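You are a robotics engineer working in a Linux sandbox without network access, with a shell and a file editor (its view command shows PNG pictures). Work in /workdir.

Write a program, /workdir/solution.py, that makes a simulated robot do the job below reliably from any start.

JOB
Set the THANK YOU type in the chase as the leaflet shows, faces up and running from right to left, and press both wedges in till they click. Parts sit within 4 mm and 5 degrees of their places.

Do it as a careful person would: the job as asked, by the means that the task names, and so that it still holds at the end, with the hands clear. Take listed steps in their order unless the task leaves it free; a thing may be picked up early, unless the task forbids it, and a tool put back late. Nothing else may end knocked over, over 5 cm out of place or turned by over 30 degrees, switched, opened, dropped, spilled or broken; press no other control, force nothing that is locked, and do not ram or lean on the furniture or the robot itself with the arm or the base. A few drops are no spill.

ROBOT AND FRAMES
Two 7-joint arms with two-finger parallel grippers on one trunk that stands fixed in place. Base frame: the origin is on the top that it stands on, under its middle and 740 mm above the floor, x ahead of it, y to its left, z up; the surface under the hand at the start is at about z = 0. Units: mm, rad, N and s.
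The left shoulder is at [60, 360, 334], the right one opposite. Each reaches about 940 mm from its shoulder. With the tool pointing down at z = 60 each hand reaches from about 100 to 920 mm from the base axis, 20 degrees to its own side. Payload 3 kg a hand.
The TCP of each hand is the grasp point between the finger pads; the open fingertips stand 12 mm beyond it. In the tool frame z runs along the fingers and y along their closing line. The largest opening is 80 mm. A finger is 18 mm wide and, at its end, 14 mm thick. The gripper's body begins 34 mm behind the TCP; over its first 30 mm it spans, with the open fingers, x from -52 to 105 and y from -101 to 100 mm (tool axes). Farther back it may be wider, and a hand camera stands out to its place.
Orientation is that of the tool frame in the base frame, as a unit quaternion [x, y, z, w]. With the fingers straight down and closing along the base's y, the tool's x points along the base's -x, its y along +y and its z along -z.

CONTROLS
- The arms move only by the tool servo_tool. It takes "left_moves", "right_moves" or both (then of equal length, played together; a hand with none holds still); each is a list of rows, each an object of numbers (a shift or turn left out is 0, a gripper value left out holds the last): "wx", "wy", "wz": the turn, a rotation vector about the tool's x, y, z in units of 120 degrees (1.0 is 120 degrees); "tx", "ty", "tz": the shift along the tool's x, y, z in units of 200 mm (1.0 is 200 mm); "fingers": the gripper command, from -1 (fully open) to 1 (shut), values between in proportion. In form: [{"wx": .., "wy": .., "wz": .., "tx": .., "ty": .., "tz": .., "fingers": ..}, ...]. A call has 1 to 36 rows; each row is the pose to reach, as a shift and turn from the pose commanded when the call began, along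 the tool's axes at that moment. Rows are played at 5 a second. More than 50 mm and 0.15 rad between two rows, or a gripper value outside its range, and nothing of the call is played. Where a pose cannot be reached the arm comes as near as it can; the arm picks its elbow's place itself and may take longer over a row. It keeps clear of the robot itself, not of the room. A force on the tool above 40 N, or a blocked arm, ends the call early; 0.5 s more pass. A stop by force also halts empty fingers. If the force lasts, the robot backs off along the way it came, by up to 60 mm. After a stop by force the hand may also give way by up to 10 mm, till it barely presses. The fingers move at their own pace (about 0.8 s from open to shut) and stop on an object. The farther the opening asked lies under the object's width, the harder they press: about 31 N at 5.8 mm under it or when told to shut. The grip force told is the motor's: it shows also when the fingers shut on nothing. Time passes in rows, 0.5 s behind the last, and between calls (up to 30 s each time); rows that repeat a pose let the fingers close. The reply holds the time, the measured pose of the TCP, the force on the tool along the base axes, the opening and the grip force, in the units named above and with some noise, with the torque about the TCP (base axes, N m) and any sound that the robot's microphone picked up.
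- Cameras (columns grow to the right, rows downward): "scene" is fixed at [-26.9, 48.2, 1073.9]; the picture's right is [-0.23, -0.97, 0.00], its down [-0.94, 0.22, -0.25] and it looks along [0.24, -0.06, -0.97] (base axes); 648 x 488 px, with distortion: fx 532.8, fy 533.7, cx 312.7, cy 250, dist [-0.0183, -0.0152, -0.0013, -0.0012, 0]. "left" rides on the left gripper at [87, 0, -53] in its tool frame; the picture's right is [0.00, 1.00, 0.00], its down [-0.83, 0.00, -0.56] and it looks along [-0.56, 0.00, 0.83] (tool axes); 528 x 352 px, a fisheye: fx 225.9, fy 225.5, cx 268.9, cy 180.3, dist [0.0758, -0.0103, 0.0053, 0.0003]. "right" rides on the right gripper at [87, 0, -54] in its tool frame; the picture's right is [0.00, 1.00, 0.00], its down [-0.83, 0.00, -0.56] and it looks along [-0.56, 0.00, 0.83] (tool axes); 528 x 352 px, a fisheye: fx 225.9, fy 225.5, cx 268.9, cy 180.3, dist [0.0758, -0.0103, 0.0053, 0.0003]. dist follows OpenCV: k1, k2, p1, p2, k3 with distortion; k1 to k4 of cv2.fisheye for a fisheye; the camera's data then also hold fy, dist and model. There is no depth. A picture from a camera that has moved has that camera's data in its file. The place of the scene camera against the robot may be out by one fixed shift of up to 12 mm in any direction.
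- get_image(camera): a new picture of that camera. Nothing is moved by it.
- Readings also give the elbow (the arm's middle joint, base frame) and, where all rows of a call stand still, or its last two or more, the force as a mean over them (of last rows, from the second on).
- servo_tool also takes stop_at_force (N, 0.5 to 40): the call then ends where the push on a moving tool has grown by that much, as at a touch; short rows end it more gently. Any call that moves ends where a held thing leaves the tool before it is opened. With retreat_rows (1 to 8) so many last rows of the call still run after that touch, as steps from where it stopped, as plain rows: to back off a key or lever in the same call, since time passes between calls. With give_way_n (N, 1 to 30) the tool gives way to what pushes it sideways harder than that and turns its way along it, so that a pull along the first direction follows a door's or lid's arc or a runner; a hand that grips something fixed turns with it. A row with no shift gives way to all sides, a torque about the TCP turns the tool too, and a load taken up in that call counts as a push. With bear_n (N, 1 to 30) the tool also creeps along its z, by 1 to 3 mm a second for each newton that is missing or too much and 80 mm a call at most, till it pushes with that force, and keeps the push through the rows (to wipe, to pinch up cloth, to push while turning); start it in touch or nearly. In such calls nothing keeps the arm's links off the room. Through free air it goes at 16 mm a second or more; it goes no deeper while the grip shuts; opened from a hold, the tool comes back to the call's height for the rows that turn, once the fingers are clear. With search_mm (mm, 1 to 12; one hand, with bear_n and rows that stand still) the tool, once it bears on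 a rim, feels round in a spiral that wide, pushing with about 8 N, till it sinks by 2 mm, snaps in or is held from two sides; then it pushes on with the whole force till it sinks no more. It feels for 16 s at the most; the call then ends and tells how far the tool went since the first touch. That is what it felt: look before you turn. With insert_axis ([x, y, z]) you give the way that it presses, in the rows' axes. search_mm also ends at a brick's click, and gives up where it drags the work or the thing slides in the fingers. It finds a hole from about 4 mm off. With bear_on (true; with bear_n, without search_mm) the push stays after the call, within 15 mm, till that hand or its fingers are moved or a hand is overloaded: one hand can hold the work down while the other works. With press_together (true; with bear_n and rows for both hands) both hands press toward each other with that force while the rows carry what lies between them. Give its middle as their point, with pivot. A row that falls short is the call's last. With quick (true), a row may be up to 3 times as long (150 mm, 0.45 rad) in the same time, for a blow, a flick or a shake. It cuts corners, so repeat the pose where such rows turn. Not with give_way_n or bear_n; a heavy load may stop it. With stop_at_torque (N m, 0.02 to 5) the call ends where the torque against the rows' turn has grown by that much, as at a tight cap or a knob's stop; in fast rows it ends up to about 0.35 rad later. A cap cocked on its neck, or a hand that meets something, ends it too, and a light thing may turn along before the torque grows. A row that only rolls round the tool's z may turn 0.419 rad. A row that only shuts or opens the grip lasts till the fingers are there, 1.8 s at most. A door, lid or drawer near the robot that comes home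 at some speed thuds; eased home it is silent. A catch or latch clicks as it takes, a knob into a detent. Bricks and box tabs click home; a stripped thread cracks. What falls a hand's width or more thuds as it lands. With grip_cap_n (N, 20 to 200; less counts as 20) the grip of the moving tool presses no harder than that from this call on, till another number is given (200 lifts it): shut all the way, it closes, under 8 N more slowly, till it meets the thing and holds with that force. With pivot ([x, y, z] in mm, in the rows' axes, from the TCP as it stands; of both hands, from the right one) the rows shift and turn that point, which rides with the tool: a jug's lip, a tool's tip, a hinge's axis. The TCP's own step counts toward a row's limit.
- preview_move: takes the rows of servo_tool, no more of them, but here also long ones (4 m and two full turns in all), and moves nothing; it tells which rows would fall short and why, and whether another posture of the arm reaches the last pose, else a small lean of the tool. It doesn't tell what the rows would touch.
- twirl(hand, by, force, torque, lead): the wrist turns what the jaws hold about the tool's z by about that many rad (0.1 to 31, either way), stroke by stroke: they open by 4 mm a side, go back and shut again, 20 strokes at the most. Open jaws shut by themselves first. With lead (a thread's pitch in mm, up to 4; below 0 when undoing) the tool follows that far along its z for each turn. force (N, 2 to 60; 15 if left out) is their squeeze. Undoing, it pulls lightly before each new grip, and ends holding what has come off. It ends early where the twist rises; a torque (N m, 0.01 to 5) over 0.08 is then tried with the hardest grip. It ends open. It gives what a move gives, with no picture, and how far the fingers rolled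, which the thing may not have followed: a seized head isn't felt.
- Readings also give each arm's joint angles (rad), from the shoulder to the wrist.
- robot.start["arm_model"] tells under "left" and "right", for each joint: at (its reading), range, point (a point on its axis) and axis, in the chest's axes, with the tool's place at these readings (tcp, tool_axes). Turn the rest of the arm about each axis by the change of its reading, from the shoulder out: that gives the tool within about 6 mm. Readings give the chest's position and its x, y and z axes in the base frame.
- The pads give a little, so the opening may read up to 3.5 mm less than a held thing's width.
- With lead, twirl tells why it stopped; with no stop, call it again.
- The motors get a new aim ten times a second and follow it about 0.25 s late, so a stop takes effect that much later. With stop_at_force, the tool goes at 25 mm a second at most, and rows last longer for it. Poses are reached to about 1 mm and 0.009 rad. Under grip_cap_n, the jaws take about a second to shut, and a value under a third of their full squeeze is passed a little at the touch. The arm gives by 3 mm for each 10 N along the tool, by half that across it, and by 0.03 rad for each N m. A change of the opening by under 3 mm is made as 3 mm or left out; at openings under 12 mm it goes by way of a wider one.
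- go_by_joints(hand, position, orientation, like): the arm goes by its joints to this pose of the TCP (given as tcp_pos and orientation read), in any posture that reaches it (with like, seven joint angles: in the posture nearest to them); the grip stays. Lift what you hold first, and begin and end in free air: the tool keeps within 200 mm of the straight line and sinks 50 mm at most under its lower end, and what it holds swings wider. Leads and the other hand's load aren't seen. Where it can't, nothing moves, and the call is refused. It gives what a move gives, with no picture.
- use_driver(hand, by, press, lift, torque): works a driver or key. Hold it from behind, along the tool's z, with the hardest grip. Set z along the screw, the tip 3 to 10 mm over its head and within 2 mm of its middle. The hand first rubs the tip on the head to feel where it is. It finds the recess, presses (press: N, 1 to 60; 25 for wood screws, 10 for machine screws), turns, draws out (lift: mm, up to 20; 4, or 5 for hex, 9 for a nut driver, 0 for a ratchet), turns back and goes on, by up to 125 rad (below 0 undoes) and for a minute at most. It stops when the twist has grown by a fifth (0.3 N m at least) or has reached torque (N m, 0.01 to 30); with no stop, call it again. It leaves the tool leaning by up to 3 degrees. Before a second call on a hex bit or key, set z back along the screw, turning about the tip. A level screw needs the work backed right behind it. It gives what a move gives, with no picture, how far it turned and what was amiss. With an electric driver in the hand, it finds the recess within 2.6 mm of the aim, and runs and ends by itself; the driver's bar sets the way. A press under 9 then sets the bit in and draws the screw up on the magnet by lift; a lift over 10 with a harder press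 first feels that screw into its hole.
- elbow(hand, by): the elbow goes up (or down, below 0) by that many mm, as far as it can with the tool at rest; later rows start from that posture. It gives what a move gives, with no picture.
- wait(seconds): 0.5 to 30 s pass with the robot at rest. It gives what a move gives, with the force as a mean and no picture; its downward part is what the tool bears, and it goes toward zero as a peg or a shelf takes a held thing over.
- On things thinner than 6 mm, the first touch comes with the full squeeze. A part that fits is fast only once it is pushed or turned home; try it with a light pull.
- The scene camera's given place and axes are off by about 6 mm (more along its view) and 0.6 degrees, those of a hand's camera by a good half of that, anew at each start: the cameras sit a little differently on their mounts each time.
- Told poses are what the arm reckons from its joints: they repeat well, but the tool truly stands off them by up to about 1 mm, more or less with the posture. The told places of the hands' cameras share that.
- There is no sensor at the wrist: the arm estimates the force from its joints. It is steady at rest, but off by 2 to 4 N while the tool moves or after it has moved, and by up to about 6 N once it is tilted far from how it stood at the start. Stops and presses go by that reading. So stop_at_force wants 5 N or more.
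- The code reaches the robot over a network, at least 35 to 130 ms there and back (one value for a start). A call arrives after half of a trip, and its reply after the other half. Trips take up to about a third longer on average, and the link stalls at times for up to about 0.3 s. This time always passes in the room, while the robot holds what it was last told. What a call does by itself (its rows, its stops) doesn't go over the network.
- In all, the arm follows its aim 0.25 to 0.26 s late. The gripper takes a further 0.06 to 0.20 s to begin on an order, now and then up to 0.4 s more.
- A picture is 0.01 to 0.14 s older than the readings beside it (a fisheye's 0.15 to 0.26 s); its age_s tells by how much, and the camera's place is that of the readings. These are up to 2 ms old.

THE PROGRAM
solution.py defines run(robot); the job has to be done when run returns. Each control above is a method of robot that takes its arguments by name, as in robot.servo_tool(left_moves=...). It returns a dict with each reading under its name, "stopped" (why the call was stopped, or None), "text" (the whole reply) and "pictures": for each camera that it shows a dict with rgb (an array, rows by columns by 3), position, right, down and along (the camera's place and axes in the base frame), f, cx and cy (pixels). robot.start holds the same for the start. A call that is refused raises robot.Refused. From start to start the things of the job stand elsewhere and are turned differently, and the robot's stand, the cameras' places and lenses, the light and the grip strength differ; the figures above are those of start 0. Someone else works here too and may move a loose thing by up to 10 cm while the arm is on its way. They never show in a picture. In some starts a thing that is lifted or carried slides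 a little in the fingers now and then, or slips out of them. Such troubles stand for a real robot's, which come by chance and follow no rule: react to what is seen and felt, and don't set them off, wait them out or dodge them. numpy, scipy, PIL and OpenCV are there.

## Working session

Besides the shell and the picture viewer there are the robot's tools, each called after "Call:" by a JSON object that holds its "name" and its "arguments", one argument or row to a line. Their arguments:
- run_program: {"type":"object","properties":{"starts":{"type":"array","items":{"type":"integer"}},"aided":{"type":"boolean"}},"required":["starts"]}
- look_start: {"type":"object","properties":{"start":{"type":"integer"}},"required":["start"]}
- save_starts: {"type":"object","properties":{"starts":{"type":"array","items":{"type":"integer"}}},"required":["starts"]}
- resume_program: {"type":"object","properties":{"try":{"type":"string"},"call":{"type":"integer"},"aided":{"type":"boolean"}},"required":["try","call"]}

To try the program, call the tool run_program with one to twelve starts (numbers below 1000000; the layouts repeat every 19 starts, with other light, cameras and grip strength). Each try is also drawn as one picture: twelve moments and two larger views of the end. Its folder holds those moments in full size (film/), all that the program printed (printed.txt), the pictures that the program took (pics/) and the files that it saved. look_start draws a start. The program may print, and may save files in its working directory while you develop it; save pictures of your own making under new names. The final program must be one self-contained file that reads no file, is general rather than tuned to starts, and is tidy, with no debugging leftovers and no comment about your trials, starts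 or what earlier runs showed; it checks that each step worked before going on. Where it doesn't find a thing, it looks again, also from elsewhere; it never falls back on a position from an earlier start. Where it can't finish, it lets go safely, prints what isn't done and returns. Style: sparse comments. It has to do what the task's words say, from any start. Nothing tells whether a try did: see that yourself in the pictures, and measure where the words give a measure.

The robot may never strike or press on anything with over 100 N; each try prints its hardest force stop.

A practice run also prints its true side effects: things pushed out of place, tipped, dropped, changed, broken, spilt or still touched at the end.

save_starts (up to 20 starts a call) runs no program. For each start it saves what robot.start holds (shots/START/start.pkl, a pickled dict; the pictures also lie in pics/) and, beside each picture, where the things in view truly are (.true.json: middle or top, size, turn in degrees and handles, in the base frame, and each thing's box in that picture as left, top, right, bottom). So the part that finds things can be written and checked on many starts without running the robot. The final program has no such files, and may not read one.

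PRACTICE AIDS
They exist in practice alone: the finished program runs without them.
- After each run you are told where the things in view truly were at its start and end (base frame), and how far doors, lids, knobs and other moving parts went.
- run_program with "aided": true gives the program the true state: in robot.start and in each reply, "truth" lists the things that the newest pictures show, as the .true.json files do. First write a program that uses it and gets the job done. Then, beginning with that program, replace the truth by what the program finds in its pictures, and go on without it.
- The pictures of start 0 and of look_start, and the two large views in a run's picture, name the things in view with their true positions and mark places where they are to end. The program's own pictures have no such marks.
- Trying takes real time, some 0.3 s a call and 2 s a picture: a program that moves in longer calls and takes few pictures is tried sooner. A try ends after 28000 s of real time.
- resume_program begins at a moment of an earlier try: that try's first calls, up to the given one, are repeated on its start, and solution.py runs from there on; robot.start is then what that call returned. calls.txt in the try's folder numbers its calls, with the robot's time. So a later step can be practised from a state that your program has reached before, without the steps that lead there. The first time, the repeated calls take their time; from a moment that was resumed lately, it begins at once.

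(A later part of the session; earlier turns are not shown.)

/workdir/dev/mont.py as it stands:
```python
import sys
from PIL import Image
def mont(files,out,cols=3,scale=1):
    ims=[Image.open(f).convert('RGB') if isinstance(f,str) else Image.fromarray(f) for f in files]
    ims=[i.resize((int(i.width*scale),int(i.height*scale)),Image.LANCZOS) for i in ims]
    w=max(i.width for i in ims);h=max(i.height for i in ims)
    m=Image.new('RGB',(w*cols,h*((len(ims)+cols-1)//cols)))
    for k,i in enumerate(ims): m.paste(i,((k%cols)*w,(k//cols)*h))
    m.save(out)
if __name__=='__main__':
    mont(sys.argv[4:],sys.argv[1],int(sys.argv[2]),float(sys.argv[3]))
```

```bash
cd /workdir; cat dev/p3_vision.py
```

```text
# ---------------------------------------------------------------- vision

CELL = 4.0
WORTH = np.where(np.arange(10) == INK, 0.45, 1)
UPRIGHT, SIDEWAYS, ENDWISE = np.eye(3), turn(X, 90), turn(Y, 90)


def ramp(x, zero, one):
    return np.clip((x - zero) / (one - zero), 0, 1)


def colour_maps(rgb):
    """How well each pixel fits each colour, after balancing on the table's white."""
    log = np.log(cv2.GaussianBlur(rgb, (0, 0), 0.6) + 6)
    u, v = log[..., 0] - log[..., 1], log[..., 1] - log[..., 2]
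    grey = (np.abs(u) < 0.22) & (np.abs(v) < 0.22) & (rgb.max(-1) < 250) & (rgb.min(-1) > 25)
    white = grey & (log[..., 1] >= np.percentile(log[..., 1][grey], 55))
    u, v = u - np.median(u[white]), v - np.median(v[white])
    hue, tint = np.degrees(np.arctan2(v, u)), np.hypot(u, v)
    light = np.exp(log.max(-1) - np.median(log.max(-1)[white]))

    def band(low, high):
        return ramp(hue, low - 4, low + 4) * ramp(hue, high + 4, high - 4)

    return np.stack([
        band(38, 85) * ramp(tint, 0.13, 0.25), band(48, 90) * ramp(tint, 0.07, 0.13) * ramp(tint, 0.5, 0.38),
        band(10, 44) * ramp(tint, 0.2, 0.35), band(-20, 14) * ramp(tint, 0.25, 0.45),
        band(100, 145) * ramp(tint, 0.15, 0.3), ramp(tint, 0.36, 0.2),
        band(66, 92) * ramp(tint, 0.4, 0.65), ramp(light, 0.65, 0.35) * ramp(tint, 0.35, 0.15),
        ramp(light, 0.45, 0.65) * ramp(tint, 0.2, 0.1), band(143, 176) * ramp(tint, 0.2, 0.35)], -1), light


def sample(image, uv):
    flat = np.float32(uv).reshape(-1, uv.shape[-2], 2)
    return cv2.remap(image, flat, None, cv2.INTER_LINEAR).reshape(uv.shape[:-1] + image.shape[2:])


def hidden(points, eye, boxes):
    """Whether a box stands between the eye and each point."""
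    blocked = np.zeros(points.shape[:-1], bool)
    for pose, half in boxes:
        start, run = (eye - pose.p) @ pose.R, (points - eye) @ pose.R + 1e-9
        a, b = (0.7 - half - start) / run, (half - 0.7 - start) / run
        enter, leave = np.minimum(a, b).max(-1), np.maximum(a, b).min(-1)
        blocked |= (enter < leave) & (enter < 0.995) & (leave > 0)
    return blocked


class View:
    """A picture of a hand's camera; mount is how the camera truly sits against its told place."""

    def __init__(self, picture, tool, opening, mount):
        self.picture, self.tool = picture, tool
        axes = np.array([picture['right'], picture['down'], picture['along']]).T
        self.told = Pose(picture['position'], Rotation.from_matrix(axes).as_matrix())
        self.eye = self.told @ mount
        self.rgb = np.float32(picture['rgb'])
        maps, self.light = colour_maps(self.rgb)
        self.maps = [np.ascontiguousarray(maps[..., i], np.float32) for i in range(maps.shape[-1])]
        v, u = np.indices(self.light.shape)
        self.clear = np.float32((np.hypot(u - picture['cx'], v - picture['cy']) < 250)
                                & (v < 328 - (u - picture['cx']) ** 2 / 1300))
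        for finger in finger_boxes(opening):
            outline = cv2.convexHull(np.int32(self.project(tool(box_skin(finger, 50))).round()))
            cv2.fillConvexPoly(self.clear, outline, 0)
        self.clear = cv2.erode(self.clear, np.ones((5, 5)), borderValue=0)

    def project(self, points):
        q, c = (points - self.eye.p) @ self.eye.R, self.picture
        r = np.hypot(q[..., 0], q[..., 1]) + 1e-9
        t = np.minimum(np.arctan2(r, q[..., 2]), 1.5)
        scale = t * np.polyval([*c['dist'][3::-1], 1], t * t) / r
        return q[..., :2] * scale[..., None] * [c['f'], c['fy']] + [c['cx'], c['cy']]

    def sees(self, points, cover=()):
        return (sample(self.clear, self.project(points)) > 0.9) & ~hidden(points, self.eye.p, cover)

    def spots(self, shape, pose, cover=()):
        """The shape's spots that face the camera: their places, colours and areas as seen."""
        points = pose(shape.spots[:, :3])
        normals = shape.spots[:, 3:6] @ pose.R.T
        facing = np.sum(unit(self.eye.p - points) * normals, 1)
        glare = (normals[:, 2] > 0.7) * ramp(facing, 0.7, 0.55)
        seen = (facing > 0.05) & self.sees(points, cover)
        return points[seen], shape.spots[seen, 7].astype(int), (shape.spots[:, 6] * facing * (1 - 0.8 * glare))[seen]

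    def edges(self, shape, pose, reach, cover=()):
        """Finds the outline within reach (px): points, pixels per mm of their shift, offsets and strengths."""
        points = pose(shape.edges[:, :3])
        along, normal, beyond = (shape.edges[:, i:i + 3] @ pose.R.T for i in (3, 6, 9))
        sight = unit(self.eye.p - points)
        facing, other = np.sum(sight * normal, 1), np.sum(sight * beyond, 1)
        crease = (other > 0.15) & (normal[:, 2] > beyond[:, 2] + 0.3) & (np.sum(normal * beyond, 1) < 0.5) & shape.plain
        use = (facing > 0) & (other <= 0) | crease & (facing > 0.15)
        if use.any():
            use[use] = self.sees(points[use], cover)
        if not use.any():
            return np.zeros((0, 3)), np.zeros((0, 3)), np.zeros(0), np.zeros(0)
        points, along, crease, colours = points[use], along[use], crease[use], shape.edges[use, 12].astype(int)
        uv = self.project(points)
        slope = (self.project(points[:, None] + 0.1 * np.eye(3)) - uv[:, None]) / 0.1
        outward = unit(np.einsum('nij,ni->nj', slope, along))[:, ::-1] * [-1, 1]
        steps = np.arange(-reach - 2, reach + 2.01, 0.5)
        line = uv[:, None] + steps[:, None] * outward[:, None]
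        rgb, fits = sample(self.rgb, line), np.zeros(line.shape[:2])
        for colour in set(colours):
            fits[colours == colour] = sample(self.maps[colour], line[colours == colour])
        inner, outer = fits[:, :-6], fits[:, 6:]
        gate = np.where(crease[:, None], np.minimum(inner, outer), np.maximum(inner - outer, 0))
        gate *= sample(self.clear, line)[:, 3:-3]
        change = np.linalg.norm(rgb[:, 4:-2] - rgb[:, 2:-4], axis=-1)
        peak = (change[:, 1:-1] >= change[:, :-2]) & (change[:, 1:-1] > change[:, 2:])
        merit = peak * (np.sqrt(change) * gate)[:, 1:-1] / (1 + (steps[4:-4] / reach) ** 2)
        rows, best = np.arange(len(points)), merit.argmax(1) + 1
        a, b, c = (change[rows, best + k] for k in (-1, 0, 1))
        offset = steps[best + 3] + np.clip(0.25 * (a - c) / np.minimum(a - 2 * b + c, -1e-6), -0.3, 0.3)
        strength = (merit.max(1) > 0) * ramp(gate[rows, best], 0.05, 0.4) * ramp(b, 3, 10)
        return points, np.einsum('nij,nj->ni', slope, outward), offset, strength


def motion_columns(points, slopes, centre):
    return np.hstack([slopes, np.radians(np.cross(points - centre, slopes))])


def solve(columns, offsets, strengths, scale, stiffness, pull=0):
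    """A least-squares step that pays little heed to stray offsets."""
    weights = strengths
    for _ in range(4):
        step = np.linalg.solve((columns.T * weights) @ columns + np.diag(stiffness),
                               (columns.T * weights) @ offsets + stiffness * pull)
        weights = strengths / (1 + ((offsets - columns @ step) / scale) ** 2) ** 1.5
    return step


LOOSE, FLAT = np.array([30, 30, 10, 15, 15, 30]), np.array([30, 30, 0.01, 0.01, 0.01, 30])


def fit(shape, pose, views, cover=(), reaches=(7, 5, 3, 2, 1.5), doubt=LOOSE, axes=UPRIGHT):
    """Moves the pose till the outline lies on the pictures' edges; doubt is how far off it may be (mm, degrees)."""
    first, basis = pose, np.kron(np.eye(2), axes)
    for reach in reaches:
        edges = [view.edges(shape, pose, reach, cover) for view in views]
        points, slopes, offsets, strengths = map(np.concatenate, zip(*edges))
        step = solve(motion_columns(points, slopes, pose.p) @ basis, offsets, strengths, reach / 3,
                     (reach / 2 / np.array(doubt)) ** 2, first.offset_from(pose) @ basis)
        pose = pose.nudged(basis @ step)
    return pose


def judge(shape, pose, views, cover=()):
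    """The area (mm2) that the pose explains, its share of the area in sight, and the share of the outline found."""
    gain = area = found = length = 0
    for view in views:
        points, colours, areas = view.spots(shape, pose, cover)
        if len(points):
            uv = view.project(points)
            fits = np.choose(colours, [sample(m, uv) for m in view.maps])
            gain, area = gain + areas @ ((1 + WORTH[colours]) * fits - 1), area + areas @ WORTH[colours]
        _, _, offsets, strengths = view.edges(shape, pose, 2, cover)
        found, length = found + strengths @ ramp(np.abs(offsets), 1.4, 0.4), length + len(offsets)
    return gain / len(views), gain / max(area, 1), found / max(length, 1)


def sweep(poses_by_shape, views, centre, radius, pitch, floors, cover=()):
    """Tries each shape and turn at all places near the centre and on all floors; the best places, best first."""
    trials = [(shape, R) for shape, turns in poses_by_shape for R in turns]
    extent = max(np.linalg.norm(shape.size) for shape, _ in trials)
    n = fft.next_fast_len(int((2 * radius + 1.25 * extent) / pitch))
    ticks = (np.arange(n) - n // 2) * pitch
    grid = np.stack([*np.meshgrid(ticks + centre[0], ticks + centre[1], indexing='ij'), np.zeros((n, n))], -1)
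    spectra = np.zeros((len(floors), len(trials), n, n // 2 + 1), np.complex64)
    for view in views:
        sight = unit(view.eye.p - centre)
        planes = [grid + (floor + 15) * Z for floor in floors]
        pixels, seen = [view.project(p) for p in planes], [view.sees(p, cover) for p in planes]
        scene, row = {}, 0
        for shape, turns in poses_by_shape:
            turns = np.array(turns)
            points = shape.spots[:, :3] @ turns.transpose(0, 2, 1)
            points[..., 2] += np.array([rest_height(shape, R) for R in turns])[:, None] - 15
            cells = np.round((points[..., :2] - points[..., 2:] * sight[:2] / sight[2]) / pitch).astype(int) % n
            cells = (np.arange(len(turns))[:, None] * n + cells[..., 0]) * n + cells[..., 1]
            areas = shape.spots[:, 6] * np.maximum((sight @ turns) @ shape.spots[:, 3:6].T, 0)
            for colour in set(shape.spots[:, 7].astype(int)):
                if colour not in scene:
                    scene[colour] = fft.rfft2(np.float32([((1 + WORTH[colour]) * sample(view.maps[colour], uv) - 1) * s
                                                          for uv, s in zip(pixels, seen)]))
                own = shape.spots[:, 7] == colour
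                stamps = np.bincount(cells[:, own].ravel(), areas[:, own].ravel(), len(turns) * n * n)
                spectra[:, row:row + len(turns)] += scene[colour][:, None] * fft.rfft2(np.float32(stamps).reshape(-1, n, n)).conj()
            row += len(turns)
    near = np.hypot(*np.meshgrid(ticks, ticks)) <= radius
    scores = fft.irfft2(spectra, (n, n))[:, :, near].transpose(1, 0, 2).reshape(len(trials), -1) / len(views)
    results = []
    for (shape, R), score in zip(trials, scores):
        floor, place = divmod(score.argmax(), near.sum())
        results.append((score.max(), shape, Pose(grid[near][place] + (floors[floor] + rest_height(shape, R)) * Z, R)))
    return sorted(results, key=lambda r: -r[0])


def rest_height(shape, R):
    return 0 if shape is CHASE else np.abs(R[2]) @ shape.size / 2


def calibrate(views, chase):
    """Fits the camera's mount and the chase's place together, from pictures taken at several turns of the hand."""
    mount = np.zeros(6)
    doubt = np.r_[FLAT, 5, 5, 9, 0.7, 0.7, 0.7]
    for reach in (14, 10, 7, 5, 3, 2, 2, 1.5, 1.5):
        rows = []
        for view in views:
            points, slopes, offsets, strengths = view.edges(CHASE, chase, reach, placed(CHASE, chase))
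            own = motion_columns((points - view.eye.p) @ view.told.R, slopes @ view.told.R, 0)
            rows.append((np.hstack([motion_columns(points, slopes, chase.p), -own]), offsets, strengths))
        step = solve(*map(np.concatenate, zip(*rows)), reach / 3, (reach / 2 / doubt) ** 2, np.r_[np.zeros(6), -mount])
        chase, mount = chase.nudged(step[:6]), mount + step[6:]
        for view in views:
            view.eye = view.told @ Pose().nudged(mount)
    return Pose().nudged(mount), chase


def placed(shape, pose):
    return [(pose @ frame, half) for frame, half in shape.boxes]


def alike(shape, R, other, tolerance=0.45):
    return np.abs(R @ np.array(shape.symmetries) - other).max((1, 2)).min() < tolerance


def spun(shape, stances, step):
    """The stances turned about the vertical, without those that look alike."""
    turns = []
    for R in (turn(Z, yaw) @ stance for stance in stances for yaw in range(0, 360, step)):
        if not turns or np.abs(np.array(turns)[:, None] - R @ np.array(shape.symmetries)).max((2, 3)).min() > 0.01:
            turns.append(R)
    return shape, turns


USUAL = [spun(block, [UPRIGHT], 10) for block in BLOCKS] + [
    spun(BAR, [UPRIGHT, ENDWISE], 4), spun(WEDGE, [UPRIGHT, SIDEWAYS, ENDWISE, turn(X, 180)], 12)]
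TOPPLED = [spun(block, [SIDEWAYS, SIDEWAYS.T, ENDWISE, ENDWISE.T, turn(X, 180)], 12) for block in BLOCKS]


def find_chase(views):
    found = sweep([spun(CHASE, [UPRIGHT], 6)], views, np.array([340, -70, 0]), 300, 5, [0])
    pose = fit(CHASE, found[0][2], views, doubt=FLAT)
    return pose if judge(CHASE, pose, views)[0] > 3500 else None


def find_leaflet(views):
    """Its body as a box, by matching the tones of its lower row of pictures."""
    pattern = np.ones((28, 102), np.float32)
    for tone, left, right, top, bottom in ((0.7, 3, 24, 6, 23), (0.7, 28, 49, 6, 23), (0.35, 54, 75, 3, 19),
                                           (0.35, 77, 100, 3, 23)):
        pattern[top:bottom, left:right] = tone
    z, y = np.meshgrid(np.arange(118, 6, -4), np.arange(500, -600, -4), indexing='ij')
    best = 0.5, None
    for x, yaw in product(range(400, 640, 4), range(-12, 13, 3)):
        frame = Pose((x, 0, 0), turn(Z, yaw) @ turn(Y, 27))
        points = frame(np.stack([0 * y, y, z], -1))
        tones, weights = 0, 1e-3
        for view in views:
            uv = view.project(points)
            clear = sample(view.clear, uv)
            tones, weights = tones + clear * (np.minimum(sample(view.light, uv), 1) - 0.8), weights + clear
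        match = cv2.matchTemplate(np.float32(tones / weights), pattern, cv2.TM_CCOEFF_NORMED)[0]
        if match.max() > best[0]:
            best = match.max(), box((0, -212, 0), (60, 212, 297), frame @ Pose(Y * (298 - 4 * match.argmax())))
    return best[1]


def likeness(shape, pose, views, cover):
    """How well the warmth of the pixels on a letter's face goes with its wood and ink."""
    total = weight = 0
    for view in views:
        points, colours, _ = view.spots(shape, pose, cover)
        on_face = (points - pose.p) @ pose.R[:, 2] > 9
        if 50 < (colours[on_face] == INK).sum() < on_face.sum() - 20:
            warmth = sample(view.rgb, view.project(points[on_face])) @ [1, 0, -1]
            total += on_face.sum() * np.corrcoef(warmth, colours[on_face] == WOOD)[0, 1]
            weight += on_face.sum()
    return total / weight if weight else 0.7


class Part:
    """A shape at a pose, with how well the pictures bear it out."""

    def __init__(self, shape, pose, views=(), cover=()):
        self.shape, self.pose, self.rivals, self.checked = shape, pose, [], False
        if views:
            self.gain, self.share, self.sharp = judge(shape, pose, views, cover)
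            self.like = likeness(shape, pose, views, cover)
            self.merit = self.gain * min(self.share / 0.8, 1) ** shape.plain * (0.3 + self.sharp) * max(self.like / 0.7, 0.1) ** 2
            self.merit *= 1.06 if np.abs(pose.R[2]).max() > 0.9999 else 1
            self.sure = self.share > 0.25 and self.sharp > 0.38 and self.gain > 0.2 * np.prod(np.sort(shape.size)[1:])

    def resembles(self, other):
        return self.shape is other.shape and alike(self.shape, self.pose.R, other.pose.R)

    def boxes(self, margin=0):
        return [(pose, half + margin) for pose, half in placed(self.shape, self.pose)]


def nearest_views(views, point, cover, count=4):
    around = point + 14 * np.array([X, -X, Y, -Y, Z, 0 * Z])
    ranked = sorted(((v.sees(around, cover).mean() ** 2 / np.linalg.norm(v.eye.p - point), i)
                     for i, v in enumerate(views)), reverse=True)
    return [views[i] for merit, i in ranked[:count] if merit > 0.6 * ranked[0][0]]


def leanings(shape, R):
    """Turns near R, as the shape would take them with one side on a board's edge."""
    ahead = R[:, np.argmax(shape.size * (np.abs(R[2]) < 0.5))]
    turns = []
    for way in (turn(Z, bearing) @ ahead for bearing in range(0, 360, 45)):
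        slope = min(17, np.degrees(10 / (np.abs(way @ R) @ shape.size)))
        turns += [turn(np.cross(way, Z), slope) @ turn(Z, yaw) @ R for yaw in ((0,) if shape is BAR else (-4, 4))]
    return shape, turns


def shortlist(kinds, views, point, floors, cover, count):
    """The best poses that take in the point and differ in shape or turn."""
    found = []
    for long, radius, pitch in ((False, 22, 1.5), (True, 80, 3)):
        group = [kind for kind in kinds if (kind[0] is BAR) == long]
        found += sweep(group, views, point, radius, pitch, floors, cover) if group else []
    best = []
    for score, shape, pose in sorted(found, key=lambda f: -f[0]):
        if score < (0.4 * best[0][0] if best else 40) or len(best) == count:
            break
        fresh = not any(s is shape and alike(shape, pose.R, p.R) for _, s, p in best)
        if fresh and box_gap(point, placed(shape, pose)) < 9:
            best.append((score, shape, pose))
    return best


def identify(views, point, kinds, cover, floors=(0, 8)):
    """The candidates for a thing at the point, best first."""
    flat = shortlist(kinds, views, point, floors, cover, 9)
    leaning = shortlist([leanings(shape, pose.R) for _, shape, pose in flat], views, point, floors, cover, 9)
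    parts = [Part(shape, fit(shape, pose, views, cover, (4, 3, 2, 1.5), doubt), views, cover)
             for found, doubt in ((flat, FLAT), (leaning, LOOSE)) for _, shape, pose in found[:6]]
    parts.sort(key=lambda part: -part.merit)
    parts += [Part(part.shape, fit(part.shape, part.pose, views, cover, (4, 3, 2, 1.5, 1.5)), views, cover)
              for part in parts[:2]]
    return sorted((part for part in parts if part.sure and box_gap(part.pose.p, cover) > 0), key=lambda part: -part.merit)


def plan_view(views, centre, radius, height, colours, cover):
    """A grid over the table, and how far the pictures show one of the colours at each of its points."""
    ticks = np.arange(-radius, radius + 1, CELL)
    x, y = np.meshgrid(ticks, ticks, indexing='ij')
    grid = np.stack([x + centre[0], y + centre[1], np.full(x.shape, height)], -1)
    colour, weights = 0, 1e-3
    for view in views:
        weight = view.sees(grid, cover) * (300 / np.linalg.norm(grid - view.eye.p, axis=-1)) ** 6
        colour = colour + weight * sample(np.max(view.maps[colours], 0), view.project(grid))
        weights = weights + weight
    return grid, colour / weights * (np.hypot(x, y) <= radius)


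def find_parts(views, centre, radius, table, cover, floors=(0, 8)):
    grid, colour = plan_view(views, centre, radius, max(18, centre[2]), slice(INK), cover)
    colour *= box_gap(grid, [table]) < 0
    parts = []
    for _ in range(40):
        heat = ndimage.gaussian_filter(colour, 2.2)
        if heat.max() < 0.15:
            break
        point = grid.reshape(-1, 3)[heat.argmax()]
        known = cover + [b for part in parts for b in part.boxes(2.5)]
        near = nearest_views(views, point, known)
        found = identify(near, point, USUAL, known, floors) if near else []
        if near and heat.max() > 0.5 and not (found and found[0].share > 0.55):
            found = sorted(found + identify(near, point, TOPPLED, known, floors), key=lambda part: -part.merit)
        print(point, heat.max().round(2), len(near), ['%s %d %d %.2f %.2f %.2f' % (p.shape.name, p.merit, p.gain, p.share, p.sharp, p.like) for p in found[:4]]) if VERBOSE else 0  # DEBUG
        if found:
            parts.append(found[0])
            found[0].rivals = [part for part in found if not part.resembles(found[0])]
            colour *= box_gap(grid, found[0].boxes()) > 7
        colour *= np.linalg.norm(grid - point, axis=-1) > 14
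    return parts
VERBOSE = 0  # DEBUG
```

```bash
cd /workdir; cat dev/p4_job.py | head -400
```

```text
# ---------------------------------------------------------------- holds

def places():
    """Each part's place in the chase, in the leaflet's order; the rows are packed to the right."""
    slots = []
    for row, x in ((FAR_ROW, INNER[0] - 20), (NEAR_ROW, INNER[0] - 78)):
        y = -INNER[1]
        for shape in row[::-1]:
            slots.append((shape, Pose((x, y + shape.size[1] / 2, FLOOR + 11.5))))
            y += shape.size[1]
        slots.append((BAR, Pose((x - 29, 0, FLOOR + 7.5))))
    return slots + [(WEDGE, Pose((9 - INNER[0], np.mean(pair), FLOOR + 17))) for pair in (GUIDES[:2], GUIDES[2:])]


SLOTS = places()
BOARD, CARRY = 8.0, 60.0


def cheapest(options, price, limit=12.0, slack=0.6):
    """The best of (prior, option) pairs; price gives an option's further cost and its result."""
    best = limit, None
    for prior, option in sorted(options, key=lambda pair: pair[0]):
        if prior > best[0] - slack:
            break
        cost, result = price(*option)
        if prior + cost < best[0]:
            best = prior + cost, result
    return best


def underside(R):
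    """The part's axis that points most nearly down."""
    k = np.abs(R[2]).argmax()
    return -np.sign(R[2, k]) * np.eye(3)[k]


def turns_needed(shape, down):
    return int(1 + min((down @ symmetry)[2] for symmetry in shape.symmetries).round())


def width_of(shape, hold):
    return np.abs(hold.R[:, 1]) @ shape.size


def make_hold(shape, closing, down, lean, depth, shift=0):
    """The tool's pose in the part's axes, with the fingers' lowest corner depth below the part's top."""
    z, across = turn(closing, lean) @ down, np.cross(closing, down)
    reach = TIP * (z @ down) + 9 * abs(z @ across)
    p = down * (depth - reach - np.abs(down) @ shape.size / 2) + across * (shift - 6 * (z @ across))
    return Pose(p, np.array([np.cross(closing, z), closing, z]).T)


def setting_holds(shape):
    """Holds in which an upright part can go into the chase, each with a cost."""
    if shape is BAR:
        ways = [(0.1 * (6.5 - depth) + abs(shift) / 25, 0, depth, shift)
                for depth in (6.5, 5) for shift in (0, -12, 12, -24, 24)]
    else:
        depths = (16, 11) if shape is WEDGE else (11.5, 9, 7)
        ways = [(abs(lean) / 15 + 0.25 * (depths[0] - depth) + abs(shift) / 6, lean, depth, shift)
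                for lean in (0, -12, 12) for depth in depths for shift in ((0,) if shape is WEDGE else (0, -5, 5))]
    closing = Y if shape is WEDGE else X
    return [(cost, make_hold(shape, sign * closing, -Z, *way)) for cost, *way in ways for sign in (1, -1)]


def moving_holds(shape, down):
    """Holds for putting a part on the mat, each with a cost and the side that then lies down."""
    holds = []
    height = np.abs(down) @ shape.size
    for closing in (c for c in (X, -X, Y, -Y, Z, -Z) if c @ down == 0 and np.abs(c) @ shape.size < 60):
        across = np.cross(closing, down)
        length = np.abs(across) @ shape.size
        for depth in (min(height - 2.5, 16), min(height - 6, 12), 6):
            shallow = 0.2 * max(11 - depth, 0)
            for lean, shift in product((0, 20, -20, 35, -35, 50), (0, length / 5, -length / 5)):
                cost = 2 * (turns_needed(shape, down) > 0) + shallow + abs(lean) / 40 + 0.8 * (shift != 0)
                holds.append((cost, make_hold(shape, closing, down, lean, depth, shift), down))
            for lean, back in product((45, 50, 55, 60, -30, -35, -40, -45), (0.1, 0.25)):
                below = np.sign(lean) * across
                if turns_needed(shape, below) < turns_needed(shape, down):
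                    hold = make_hold(shape, closing, down, lean, depth, -np.sign(lean) * back * length)
                    holds.append((shallow + 2 * back, hold, below))
    return holds


def way_out(tool):
    """The direction in which the fingers leave a part: across the jaws, between the tool's axis and up."""
    up = unit(Z - (Z @ tool.R[:, 1]) * tool.R[:, 1])
    return unit(up - tool.R[:, 2])


def load_of(shape, hold):
    return hold.inv()(box_skin(shape.boxes[0], 40))


def standoff(tool, load):
    """The pose on the way out from which hand and load pass over everything that lies on the table."""
    way = way_out(tool)
    low = tool(np.vstack([HAND_HULL, load]))[:, 2].min()
    return tool + way * max((CARRY - low) / way[2], 40)


def seating(index, hold):
    """The part's way into its place, in the chase's axes, and the step (mm) of each leg."""
    shape, slot = SLOTS[index]
    if shape is WEDGE:
        return [slot + 18 * Z, slot + 5 * Z], [4, 2]
    if shape is BAR:
        slot = slot.nudged(np.array([0, -1.2, 0, 6, 0, 0]))
    barrier = FLOOR + 23 if shape is BAR else RIM if shape in FAR_ROW else FLOOR + 15
    rise = max(0.5, barrier + 1.3 - (slot @ hold)(finger_skin(width_of(shape, hold)))[:, 2].min())
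    if shape is BAR:
        shifts = [(-3, 3.5, rise + 10), (-3, 3.5, rise), (-1, 0, rise), (0.2, 0, rise)]
    elif SLOTS[index + 1][0] is BAR:
        shifts = [(-3, 4, 25), (-3, 4, 15), (-2, -0.7, 15), (-2, 0.4, 15), (-2, 0.4, rise), (0.2, 0.4, rise)]
    else:
        shifts = [(-3.5, 4, 25), (-3.5, 4, rise), (-1, -0.3, rise), (0.2, -0.3, rise)]
    return [slot + shift for shift in shifts], [5] + [2.2] * (len(shifts) - 1)


# ---------------------------------------------------------------- the job

class Job:
    def __init__(self, robot):
        self.robot = robot
        self.arms = left, right = Arm(robot, 'left'), Arm(robot, 'right')
        left.other, right.other = right, left
        left.obstacles = right.obstacles = lambda: POST + self.tall
        self.arm = right
        self.tall, self.loose, self.failed = [], [], []
        self.seated, self.clicked = {}, set()
        self.chase = self.mat = self.carried = None

    # what stands where

    def boxes(self, but=None, margin=0):
        parts = self.loose + [Part(SLOTS[i][0], self.chase @ pose) for i, pose in self.seated.items()]
        return placed(CHASE, self.chase) + [b for part in parts if part is not but for b in part.boxes(margin)]

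    def fixed_cover(self):
        guides = [(pose, half + 2.5) for pose, half in placed(CHASE, self.chase)[-len(GUIDES):]]
        seated = [b for i, pose in self.seated.items() for b in Part(SLOTS[i][0], self.chase @ pose).boxes(2)]
        return self.tall + placed(CHASE, self.chase) + guides + seated

    def on_mat(self, points):
        grid, green = self.mat
        cells = np.clip(np.round((points[..., :2] - grid[0, 0, :2]) / CELL).astype(int), 0, len(grid) - 1)
        return green[cells[..., 0], cells[..., 1]]

    def clearance(self, tool, opening, boxes):
        """The least gap of hand and fingers to the table and the things on it, on the way in to a pose."""
        points = tool(np.vstack([HAND_SKIN, finger_skin(opening)]))
        points = points[points[:, 2] < CARRY]
        if not len(points):
            return CARRY
        floor = (points[:, 2] - BOARD * ~self.on_mat(points)).min()
        points = np.vstack([points + rise * way_out(tool) for rise in (0, 8, 20)])
        near = [(pose, half) for pose, half in boxes if np.linalg.norm(pose.p - tool.p) < 190 + half.max()]
        return min(floor + 2, box_gap(points, near).min())

    # looking

    def look(self):
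        arm = self.arm
        time.sleep(0.4)
        reply = self.robot.get_image(camera=arm.side)
        view = View(reply['pictures'][arm.side], arm.pose, arm.opening, arm.mount)
        record(self, view, reply)  # DEBUG
        return view

    def go(self, arm, pose, then=()):
        self.arm = arm
        arm.go(pose, then)

    def look_from(self, stations):
        views = []
        for arm, pose in stations:
            try:
                self.go(arm, pose)
                views.append(self.look())
            except Setback as setback:
                print('no look from there:', setback)  # DEBUG
        return views

    def nearer_arm(self, y):
        return self.arms[int(y < 0)]

    def find_fixtures(self):
        self.tall = [box((490, -700, 0), (900, 700, 200))]
        for x, ys, z in ((380, (60, -200), 290), (360, (-320, -80, 160), 330), (330, (220, 0, -250), 260)):
            views = self.look_from([(self.arms[1], pointing_down((x, y, z), 0, 10)) for y in ys])
            chase, leaflet = (find_chase(views), find_leaflet(views)) if views else (None, None)
            if chase and leaflet:
                self.chase, self.tall = chase, [leaflet]
                return
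        raise Setback('the chase or the leaflet was not found')

    def calibrate(self, arm):
        stations = [(arm, pointing_down(self.chase.p + height * Z, -arm.outward * yaw, lean))
                    for yaw, height, lean in ((0, 90, 10), (80, 130, 20), (160, 90, 10), (80, 60, 5))]
        views = self.look_from(stations)
        mount, chase = calibrate(views, self.chase) if len(views) > 2 else (None, None)
        if not mount or judge(CHASE, chase, views, placed(CHASE, chase))[2] < 0.4:
            raise Setback('the %s camera could not be calibrated on the chase' % arm.side)
        arm.mount, self.chase = mount, chase

    def update(self, views, centre, radius, floors=(0, BOARD)):
        """Refits the known parts round the centre, forgets those that are gone and adds those that are new."""
        fixed = self.fixed_cover()
        for old in [part for part in self.loose if np.linalg.norm((part.pose.p - centre)[:2]) < radius + 30]:
            cover = fixed + [b for part in self.loose if part is not old for b in part.boxes()]
            near = nearest_views(views, old.pose.p, cover)
            if len(near) > 1:
                new = Part(old.shape, fit(old.shape, old.pose, near, cover, doubt=(5, 5, 3, 4, 4, 5)), near, cover)
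                if new.sure:
                    old.pose = new.pose
                elif new.share < 0.1:
                    self.loose.remove(old)
        table = box((-300, -560, -99), (320, 560, 99), self.chase)
        known = [b for part in self.loose for b in part.boxes(3)]
        self.loose += find_parts(views, centre, radius, table, fixed + known, floors)

    def look_round(self, point, floors=(0, BOARD)):
        x, y = np.clip(point[0], 300, self.chase.p[0] + 100), point[1]
        views = self.look_from([(self.nearer_arm(y), pointing_down((x + dx, y + dy, 170), 0, 24))
                                for dx, dy in ((-30, -70), (30, 0), (-30, 70))])
        if views:
            self.update(views, point * [1, 1, 0], 150, floors)

    def survey(self, shift=0):
        ys = self.chase.p[1] + shift + np.arange(-480, 481, 160)
        rows = ((300 + shift / 2, 26), (self.chase.p[0] + 100 - shift / 2, 18))
        stations = [(self.nearer_arm(y), pointing_down((x, y, 190), 0, lean))
                    for i, y in enumerate(ys if self.arm.outward < 0 else ys[::-1]) for x, lean in rows[::(-1) ** i]]
        views = self.look_from(stations)
        if not views:
            raise Setback('the table could not be looked over')
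        self.loose = []
        self.update(views, self.chase.p, 650)
        grid, green = plan_view(views, self.chase.p, 320, 0, slice(MAT, None), self.tall)
        self.mat = grid, ndimage.minimum_filter(ndimage.gaussian_filter(green, 1.5), 3) > 0.5
        report(self, 'survey')  # DEBUG

    def vantage(self, part, views, tried):
        """Moves to a new place for a close look: a bar is seen from its side, a wedge in profile."""
        axis = part.pose.R[:, 0 if abs(part.pose.R[2, 1]) > 0.7 else 1]
        heading = np.degrees(np.arctan2(axis[1], axis[0])) + 90 * (part.shape is BAR)
        best_lean = -15 if part.shape is WEDGE or part.shape in BLOCKS and part.pose.R[2, 2] < 0.7 else 0
        options = []
        for key in set(product(range(2), (-15, 0, 20, 40), range(0, 360, 45), (0, -70, 70))) - tried:
            side, lean, yaw, shift = key
            arm = self.arms[side]
            pose = pointing_down(part.pose.p, heading + yaw, lean) @ Pose((0, shift, -72))
            askew = abs(np.sin(np.radians(yaw))) * (1.5 if part.shape.plain else 0.1)
            known = sum(max(0, 90 - np.linalg.norm(pose((87, 0, -53)) - view.eye.p)) / 25 for view in views)
            options.append((abs(shift) / 70 + abs(lean - best_lean) / 40 + askew + known + 0.6 * (arm is not self.arm)
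                            + 0.002 * angle_between(pose.R[:, 0], arm.pose.R[:, 0]), (arm, pose, key)))
        _, choice = cheapest(options, lambda arm, pose, key: (arm.effort(pose), (arm, pose, key)))
        if not choice:
            raise Setback('no place from which to see the %s' % part.shape.name)
        tried.add(choice[2])
        return self.look_from([choice[:2]])

    def inspect(self, part):
        """Looks closely till it is plain what lies at the part's place and how; returns that, if anything."""
        views, tried, found = [], set(), None
        floors = (0, BOARD, RIM, FLOOR + 23) if box_gap(part.pose.p, placed(CHASE, self.chase)) < 45 else (0, BOARD)
        for _ in range(6):
            views += self.vantage(found or part, views, tried)
            if len(views) < 2:
                continue
            self.loose = [p for p in self.loose if p not in (part, found)]
            self.update(views, part.pose.p, 65, floors)
            found = min(self.loose, key=lambda p: box_gap(part.pose.p, p.boxes()), default=None)
            if not found or box_gap(part.pose.p, found.boxes()) > 5:
                return self.look_round(part.pose.p, floors)
            found.checked = True
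            report(self, 'inspect', found, len(views))  # DEBUG
            if len(views) >= 4 or not found.rivals or found.rivals[0].merit < 0.94 * found.merit:
                break
        return found

    def fetch(self, shape):
        """A closely seen part of that shape."""
        def promise(part):
            if part.shape is shape:
                return 3 + part.checked - np.linalg.norm(part.pose.p - self.chase.p) / 1000
            if part.checked and part.pose.R[2, 2] > 0.7 or part.shape.plain or shape.plain:
                return 0
            twins = sum(p.shape is part.shape for p in self.loose) + any(SLOTS[i][0] is part.shape for i in self.seated)
            return (twins > 1) + (part.pose.R[2, 2] < 0.7) + max(
                [r.merit / part.merit for r in part.rivals if r.shape is shape], default=0)

        for attempt in range(8):
            part = max(self.loose, key=promise, default=None)
            if not part or promise(part) < 0.5:
                self.survey(np.random.default_rng(len(self.failed) + attempt).uniform(-60, 60))
                continue
            part = self.inspect(part)
            if part and (part.shape is shape or shape in BLOCKS and part.shape in BLOCKS and part.pose.R[2, 2] < 0.7):
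                return part
        raise Setback('the %s was not found' % shape.name)

    def refit_chase(self, views, cover=()):
        cover = self.boxes() + list(cover)
        chase = fit(CHASE, self.chase, views, cover, doubt=(30, 30, 0.5, 0.1, 0.1, 30))
        if judge(CHASE, chase, views, cover)[2] < 0.3:
            raise Setback('the chase is not where it was')
        print('      chase', chase.offset_from(self.chase)[[0, 1, 2, 5]], '%.2f' % judge(CHASE, chase, views, cover)[2])  # DEBUG
        self.chase = Pose(chase.p * [1, 1, 0], turn(Z, chase.offset_from(Pose())[5]))
        return chase

    # planning

    def pick_cost(self, arm, part, hold, boxes):
        """The cost of taking the part in this hold, and the opening to come in with."""
        tool, width = part.pose @ hold, width_of(part.shape, hold)
        options = []
        for gap, extra in ((7, 0), (3.5, 0.6)):
            room = self.clearance(tool, width + 2 * gap, boxes)
            options.append((extra + 0.5 * max(0, 4 - room) if room > 1 else np.inf, width + 2 * gap))
        cost, opening = min(options)
        cost += 3 * sum(np.abs(tool.offset_from(pose)).max() < 8 for pose in self.failed)
        if cost < np.inf:
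            cost += arm.effort(standoff(tool, load_of(part.shape, hold)), tool) + 0.6 * (arm is not self.arm)
        return cost, opening

    def plan_setting(self, part, index):
        shape, boxes = part.shape, self.boxes(part)

        def price(arm, pose, hold):
            turned = Part(shape, pose)
            cost, opening = self.pick_cost(arm, turned, hold, boxes)
            tool = self.chase @ SLOTS[index][1] @ hold
            if cost < np.inf:
                cost += arm.effort(standoff(tool, load_of(shape, hold)), tool)
            return cost, (arm, hold, opening, pose)

        poses = [part.pose @ Pose(R=R) for R in shape.symmetries if (part.pose.R @ R)[2, 2] > 0.7]
        return cheapest([(cost, (arm, pose, hold)) for cost, hold in setting_holds(shape)
                         for arm in self.arms for pose in poses], price, 9, 1.2)

    def plan_resting(self, arm, shape, hold, down, but):
        """A free place on the mat for a part in this hold."""
        boxes = self.boxes(but)
        lean = np.degrees(np.arctan2(hold.R[:, 2] @ np.cross(hold.R[:, 1], down), hold.R[:, 2] @ down))
        skin = box_skin(shape.boxes[0], 14)
        spots = self.mat[0][::8, ::8][self.mat[1][::8, ::8]]
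        options = []
        for yaw in range(0, 360, 45):
            R = pointing_down(0 * Z, yaw, lean).R @ hold.R.T
            points = spots[:, None] + skin @ R.T + rest_height(shape, R) * Z
            room = box_gap(points, boxes).min(1) * self.on_mat(points).all(1)
            for spot, gap, post in zip(spots, room, box_gap(points, POST).min(1)):
                if gap > 20 and post > 50:
                    pose = Pose(spot + rest_height(shape, R) * Z, R)
                    inward = -unit(spot - arm.shoulder * [1, 1, 0]) @ (R @ hold.R)[:, 2]
                    cramped = max(0, 330 - np.linalg.norm((spot - arm.shoulder)[:2])) / 100
                    options.append((max(0, 45 - gap) / 12 + max(0, 125 - post) / 30 + cramped + inward + 1, (pose,)))

        def price(pose):
            tool = pose @ hold
            if self.clearance(tool, width_of(shape, hold) + 14, boxes) < 4:
                return np.inf, None
            cost = arm.effort(standoff(tool, load_of(shape, hold)), tool)
            cost += 3 * sum(np.abs(tool.offset_from(other)).max() < 25 for other in self.failed)
            if cost < np.inf and turns_needed(shape, down) and shape is not BAR:
                nexts = [pose @ h for _, h, below in moving_holds(shape, down) if below @ down == 0][:1]
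                cost += min([a.effort(t) for a in self.arms for t in nexts] + [4])
            return cost, pose

        return cheapest(sorted(options, key=lambda o: o[0])[:90], price)

    def plan_moving(self, part, limit=16):
        boxes, known = self.boxes(part), {}

        def price(arm, hold, down):
            cost, opening = self.pick_cost(arm, part, hold, boxes)
            if cost > 8:
                return np.inf, None
            key = arm, tuple(down), round(hold.R[:, 0] @ down, 2), round(hold.p @ down / 2)
            if key not in known:
                known[key] = self.plan_resting(arm, part.shape, hold, down, part) + (hold,)
            rest_cost, rest, other = known[key]
            if not rest:
                return np.inf, None
            return cost + rest_cost, (arm, hold, opening, Pose(rest.p, rest.R @ other.R @ hold.R.T))

        return cheapest([(cost, (arm, hold, down)) for cost, hold, down in moving_holds(part.shape, underside(part.pose.R))
                         for arm in self.arms], price, limit, 4)

    # handling

    def pick(self, part, arm, hold, opening):
        shape, load = part.shape, load_of(part.shape, hold)
        tool = part.pose @ hold
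        self.failed.append(tool)
        self.go(arm, standoff(tool, load), [tool])
```

```bash
cd /workdir; cat dev/p4_job.py | tail -n +401; cat dev/p9_debug.py; cat dev/build.sh; cat dev/rl.py
```

```text
        views, cover = [self.look()], self.tall + self.boxes(part)
        seen = Part(shape, fit(shape, part.pose, views, cover, (5, 3, 2, 1.5), FLAT), views, cover)
        print('      pre-grasp', seen.pose.offset_from(part.pose)[[0, 1, 5]], '%.2f %.2f' % (seen.share, seen.sharp))  # DEBUG
        if not seen.sure:
            self.failed.pop()
            raise Setback('the %s is not where it was' % shape.name)
        tool = seen.pose @ hold
        above = standoff(tool, load)
        arm.move(above, hold=2, opening=opening)
        arm.move(tool + 20 * way_out(tool), tool, step=(5, 2.2), stop_at_force=8)
        if np.linalg.norm(arm.pose.p - tool.p) > 2.5:
            raise Setback('the fingers met something on the way to the %s' % shape.name)
        hold = seen.pose.inv() @ arm.pose
        arm.grip(0)
        if abs(arm.opening + 1.2 - width_of(shape, hold)) > (1.7 if shape is BAR else 5):
            arm.grip(opening)
            raise Setback('the grip on the %s is %.1f mm wide' % (shape.name, arm.opening))
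        self.loose.remove(part)
        self.carried = Part(shape, hold.inv())
        self.grip_width, arm.hull = arm.opening, np.vstack([HAND_HULL, load])
        arm.move(tool + 12 * way_out(tool), above, step=(5, 16))
        self.check_grip()
        self.failed.pop()

    def check_grip(self):
        if self.arm.opening < self.grip_width - 4:
            raise Setback('the %s slipped out' % self.carried.shape.name)

    def measure_hold(self, view):
        """The tool's pose in the axes of the carried part, as the view shows it."""
        self.check_grip()
        shape, tool = self.carried.shape, view.tool
        first = tool @ self.carried.pose
        doubt = (0.5, 0.3, 3, 0.3, 2, 0.3)
        tries = [Part(shape, fit(shape, first + drop * tool.R[:, 2], [view], (), (9, 6, 4, 3, 2, 1.5), doubt, tool.R),
                      [view]) for drop in (0, 5)]
        seen = max(tries, key=lambda part: part.merit)
        print('      in hand', (tool.inv() @ seen.pose).offset_from(self.carried.pose), '%.2f %.2f' % (seen.share, seen.sharp))  # DEBUG
        if seen.share < 0.45 or seen.sharp < 0.2:
            raise Setback('the %s lies askew in the fingers' % shape.name)
        self.carried.pose = tool.inv() @ seen.pose
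        return self.carried.pose.inv()

    def release(self, gap):
        """Lets go and backs out; returns the part as it should now lie."""
        arm, part = self.arm, Part(self.carried.shape, self.arm.pose @ self.carried.pose)
        self.check_grip()
        arm.grip(self.grip_width + 1.2 + 2 * gap)
        self.carried, arm.hull = None, HAND_HULL
        self.back_out()
        return part

    def back_out(self):
        arm = self.arm
        tool = arm.aim
        if tool(arm.hull)[:, 2].min() < CARRY - 5:
            arm.move(tool + 20 * way_out(tool), standoff(tool, arm.hull) + 8 * way_out(tool), step=(6, 16))
        if not self.carried and arm.opening < 75:
            arm.grip(80)

    def put_down(self, rest):
        arm, shape, hold = self.arm, self.carried.shape, self.carried.pose.inv()
        tool = rest @ hold
        self.failed.append(tool)
        self.go(arm, standoff(tool, load_of(shape, hold)), [tool])
        view = self.look()
        try:
            tool = rest @ self.measure_hold(view)
        except Setback:
            self.check_grip()
        arm.move(tool + 14 * way_out(tool), tool + -0.7 * Z, step=(5, 2), stop_at_force=7)
        print('      put down', arm.pose.p - tool.p, arm.reply['stopped'])  # DEBUG
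        self.loose.append(self.release(6))
        self.failed.pop()

    def seat(self, index):
        arm, shape, hold = self.arm, self.carried.shape, self.carried.pose.inv()
        tool = self.chase @ SLOTS[index][1] @ hold
        first = self.chase @ seating(index, hold)[0][0] @ hold
        self.go(arm, standoff(tool, load_of(shape, hold)), [first, tool])
        self.check_grip()
        arm.move(first + 8 * Z, step=10)
        view = self.look()
        hold = self.measure_hold(view)
        chase = self.refit_chase([view], placed(shape, view.tool @ hold.inv()))
        poses, steps = seating(index, hold)
        tools = [chase @ pose @ hold for pose in poses]
        arm.move(*tools, step=steps, stop_at_force=8)
        short = (arm.pose.p - tools[-1].p) @ chase.R
        print('      seat', short, arm.reply['stopped'], arm.force)  # DEBUG
        if short[2] > 3:
            raise Setback('the %s did not go down into its place' % shape.name)
        if shape is WEDGE:
            self.press(index)
        self.release(3)
        self.confirm(index)

    def press(self, index):
        arm = self.arm
        arm.move(arm.aim, hold=14, bear_n=28)
        print('      press', arm.reply['text'])  # DEBUG
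        if 'click' in arm.reply['text']:
            self.clicked.add(index)

    def confirm(self, index):
        shape, slot = SLOTS[index]
        views = [self.look()]
        self.seated[index] = slot
        chase = self.refit_chase(views)
        del self.seated[index]
        cover = self.boxes()
        seen = Part(shape, fit(shape, chase @ slot, views, cover, (5, 3, 2, 1.5), (5, 5, 0.5, 1, 1, 5)), views, cover)
        error = (chase.inv() @ seen.pose).offset_from(slot)
        print('      confirm', error, '%.2f %.2f' % (seen.share, seen.sharp))  # DEBUG
        if seen.share < 0.25 or seen.sharp < 0.3 or np.abs(error).max() > 3:
            self.loose.append(seen)
            raise Setback('the %s does not sit in its place' % shape.name)
        self.seated[index] = chase.inv() @ seen.pose

    def roll_over(self, bar):
        """Tips a bar from its narrow side onto its wide one, with one finger's pad at its top edge."""
        along = unit(bar.pose.R[:, 1] * [1, 1, 0])
        boxes, options = self.boxes(bar), []
        for arm, way, flip in product(self.arms, (np.cross(along, Z), np.cross(Z, along)), (1, -1)):
            R = np.array([np.cross(flip * way, -Z), flip * way, -Z]).T
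            pivot = bar.pose.p * [1, 1, 0] + 7.5 * way
            arc = [(-19, 13.5)] + [turn(Z, -angle)[:2, :2] @ (-15, 13.5) for angle in range(0, 61, 12)]
            tools = [Pose(pivot + (x + 27) * way + (z + TIP) * Z, R) for x, z in arc]
            if min(self.clearance(tool, 54, boxes) for tool in (tools[0], tools[-1])) > 3:
                options.append((0.6 * (arm is not self.arm), (arm, tools)))
        _, choice = cheapest(options, lambda arm, tools: (arm.effort(tools[0] + 50 * Z, *tools[::6]), (arm, tools)))
        if not choice:
            return False
        arm, tools = choice
        self.go(arm, tools[0] + 50 * Z, tools[:1])
        arm.grip(54)
        arm.move(tools[0] + 12 * Z, *tools, step=[5] + [2.2] * len(tools), stop_at_force=8)
        self.back_out()
        return True

    def advance(self, index):
        """Brings the part for a place one step nearer to it."""
        part = self.fetch(SLOTS[index][0])
        shape = part.shape
        upright = not turns_needed(shape, underside(part.pose.R))
        if shape is BAR and not upright and self.on_mat(part.pose.p + [[20, 0, 0], [-20, 0, 0]]).any():
            if self.roll_over(part):
                return
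        cost, setting = self.plan_setting(part, index) if upright else (14, None)
        moving = self.plan_moving(part, cost + 1 if setting else 16)[1] if cost > 4 else None
        print('   ', shape.name, 'set %.1f' % cost, 'move' if moving else '')  # DEBUG
        if moving:
            self.pick(part, *moving[:3])
            self.put_down(moving[3])
        elif setting:
            part.pose = setting[3]
            self.pick(part, *setting[:3])
            self.seat(index)
        else:
            self.make_room(part)

    def make_room(self, part):
        others = sorted((p for p in self.loose if p is not part), key=lambda p: box_gap(part.pose.p, p.boxes()))
        for other in others[:3]:
            other = self.inspect(other) if box_gap(part.pose.p, other.boxes()) < 70 else None
            moving = other and self.plan_moving(other)[1]
            if moving:
                self.pick(other, *moving[:3])
                return self.put_down(moving[3])
        raise Setback('there is no way to take the %s' % part.shape.name)

    def recover(self):
        """Gets the hand clear and empty after a setback."""
        arm = self.arm
        if self.carried and arm.opening < self.grip_width - 4:
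            self.carried, arm.hull = None, HAND_HULL
        self.back_out()
        if self.carried:
            shape, hold = self.carried.shape, self.carried.pose.inv()
            rest = self.plan_resting(arm, shape, hold, underside((arm.pose @ self.carried.pose).R), None)[1]
            if not rest:
                raise Setback('there is no room to put the %s down' % shape.name)
            self.put_down(rest)

    def run(self):
        for arm in self.arms:
            arm.move(Pose((400, arm.pose.p[1], 330), arm.pose.R))
        self.find_fixtures()
        for arm in self.arms[::-1]:
            self.calibrate(arm)
        self.survey()
        setbacks = 0
        for _ in range(60):
            index = min(set(range(len(SLOTS))) - set(self.seated), default=None)
            if index is None or setbacks > 6:
                break
            try:
                self.advance(index)
            except Setback as setback:
                print('Setback:', setback)
                setbacks += 1
                self.recover()
        for arm in self.arms:
            arm.park()


def run(robot):
    job = Job(robot)
    try:
        job.run()
    finally:
        finish(job)  # DEBUG


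import pickle
np.set_printoptions(precision=1, suppress=True, linewidth=200)
LOG, TRUTH, T0 = [], {}, time.process_time()
_print = print
def print(*a):
    line = ' '.join(map(str, a))
    with open('trace.txt', 'a') as f: f.write('[%d] %s\n' % (len(LOG), line))
    if not line.startswith('  '): _print('[%d]' % len(LOG), line[:160])
def record(job, view, reply):
    pic = dict(view.picture); pic['rgb'] = cv2.imencode('.jpg', pic['rgb'], [cv2.IMWRITE_JPEG_QUALITY, 97, cv2.IMWRITE_JPEG_SAMPLING_FACTOR, 0x111111])[1]
    a = job.arm; t = lambda P: P and (P.p, P.R)
    LOG.append(dict(side=a.side, pic=pic, truth=reply.get('truth') or [], tool=t(a.pose), q=a.q, opening=a.opening, mount=t(a.mount), chase=t(job.chase),
        tall=[(t(p), h) for p, h in job.tall], loose=[(p.shape.name, t(p.pose)) for p in job.loose], seated={i: t(p) for i, p in job.seated.items()},
        carried=job.carried and (job.carried.shape.name, t(job.carried.pose))))
def report(job, what, part=None, n=0):
    if part:
        T = [t for l in LOG[-n:] for t in l['truth']]; text = ''
        if T:
            t = min(T, key=lambda t: np.linalg.norm(part.pose.p - t['centre']))
            text = '| true %s %s yaw %d tilt %d' % (t['name'], part.pose.p - t['centre'], t['yaw'], t['tilt'])
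        R = part.pose.R
        print('    seen', part.shape.name, part.pose.p, 'yaw %d tilt %d' % (np.degrees(np.arctan2(-R[1, 1], -R[0, 1])), angle_between(R[:, 2], Z)), '%.2f %.2f' % (part.share, part.sharp),
              'rival %.2f' % (part.rivals[0].merit / part.merit) if part.rivals else '', n, text)
    else:
        print('  survey', ' '.join('%s(%d,%d)' % (p.shape.name, *p.pose.p[:2]) for p in job.loose))
def finish(job):
    pickle.dump(LOG, open('log.pkl', 'wb'))
    print('end: seated %d clicked %d time %d cpu %d' % (len(job.seated), len(job.clicked), job.arm.reply['time'], time.process_time() - T0))
cd /workdir; cat dev/p0_head.py dev/p1_arm.py dev/p2_shapes.py dev/p3_vision.py dev/p4_job.py dev/p9_debug.py > solution.py; python3 -c "import solution" && wc -l solution.py
import sys,os,pickle,glob; sys.path.insert(0,'dev')
exec(''.join(open(f'dev/{f}.py').read() for f in ('p0_head','p1_arm','p2_shapes','p3_vision','p4_job')))
from mont import mont
np.set_printoptions(precision=2,suppress=True,linewidth=200)
src=open('dev/lib.py').read(); exec(src[src.index('def draw'):])
SH={s.name:s for s in BLOCKS+[BAR,WEDGE]}
def rlog(run):
    return pickle.load(open(sorted(glob.glob(f'runs/*{run}/log.pkl'))[-1],'rb'))
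def V(l):
    pic=dict(l['pic']); pic['rgb']=cv2.imdecode(pic['rgb'],cv2.IMREAD_COLOR)
    return View(pic,Pose(*l['tool']),l['opening'],Pose(*l['mount']))
def items(l):
    ch=Pose(*l['chase']); out=[]
    if l['carried']: out.append((SH[l['carried'][0]],Pose(*l['tool'])@Pose(*l['carried'][1])))
    return out+[(CHASE,ch)]+[(SH[n],Pose(*p)) for n,p in l['loose']]+[(SLOTS[i][0],ch@Pose(*p)) for i,p in l['seated'].items()]
if __name__=='__main__' and sys.argv[0].endswith('rl.py'):
    log=rlog(sys.argv[1]); scale=float(sys.argv[2]); ims=[]
    for a in sys.argv[3:]:
        l=log[int(a.strip('p'))-1]; v=V(l); ims.append(draw(v,[] if 'p' in a else items(l),scale))
    mont(ims,'pics/b.png',max(1,int(1600/528/scale)) if len(ims)>1 else 1,1)
```

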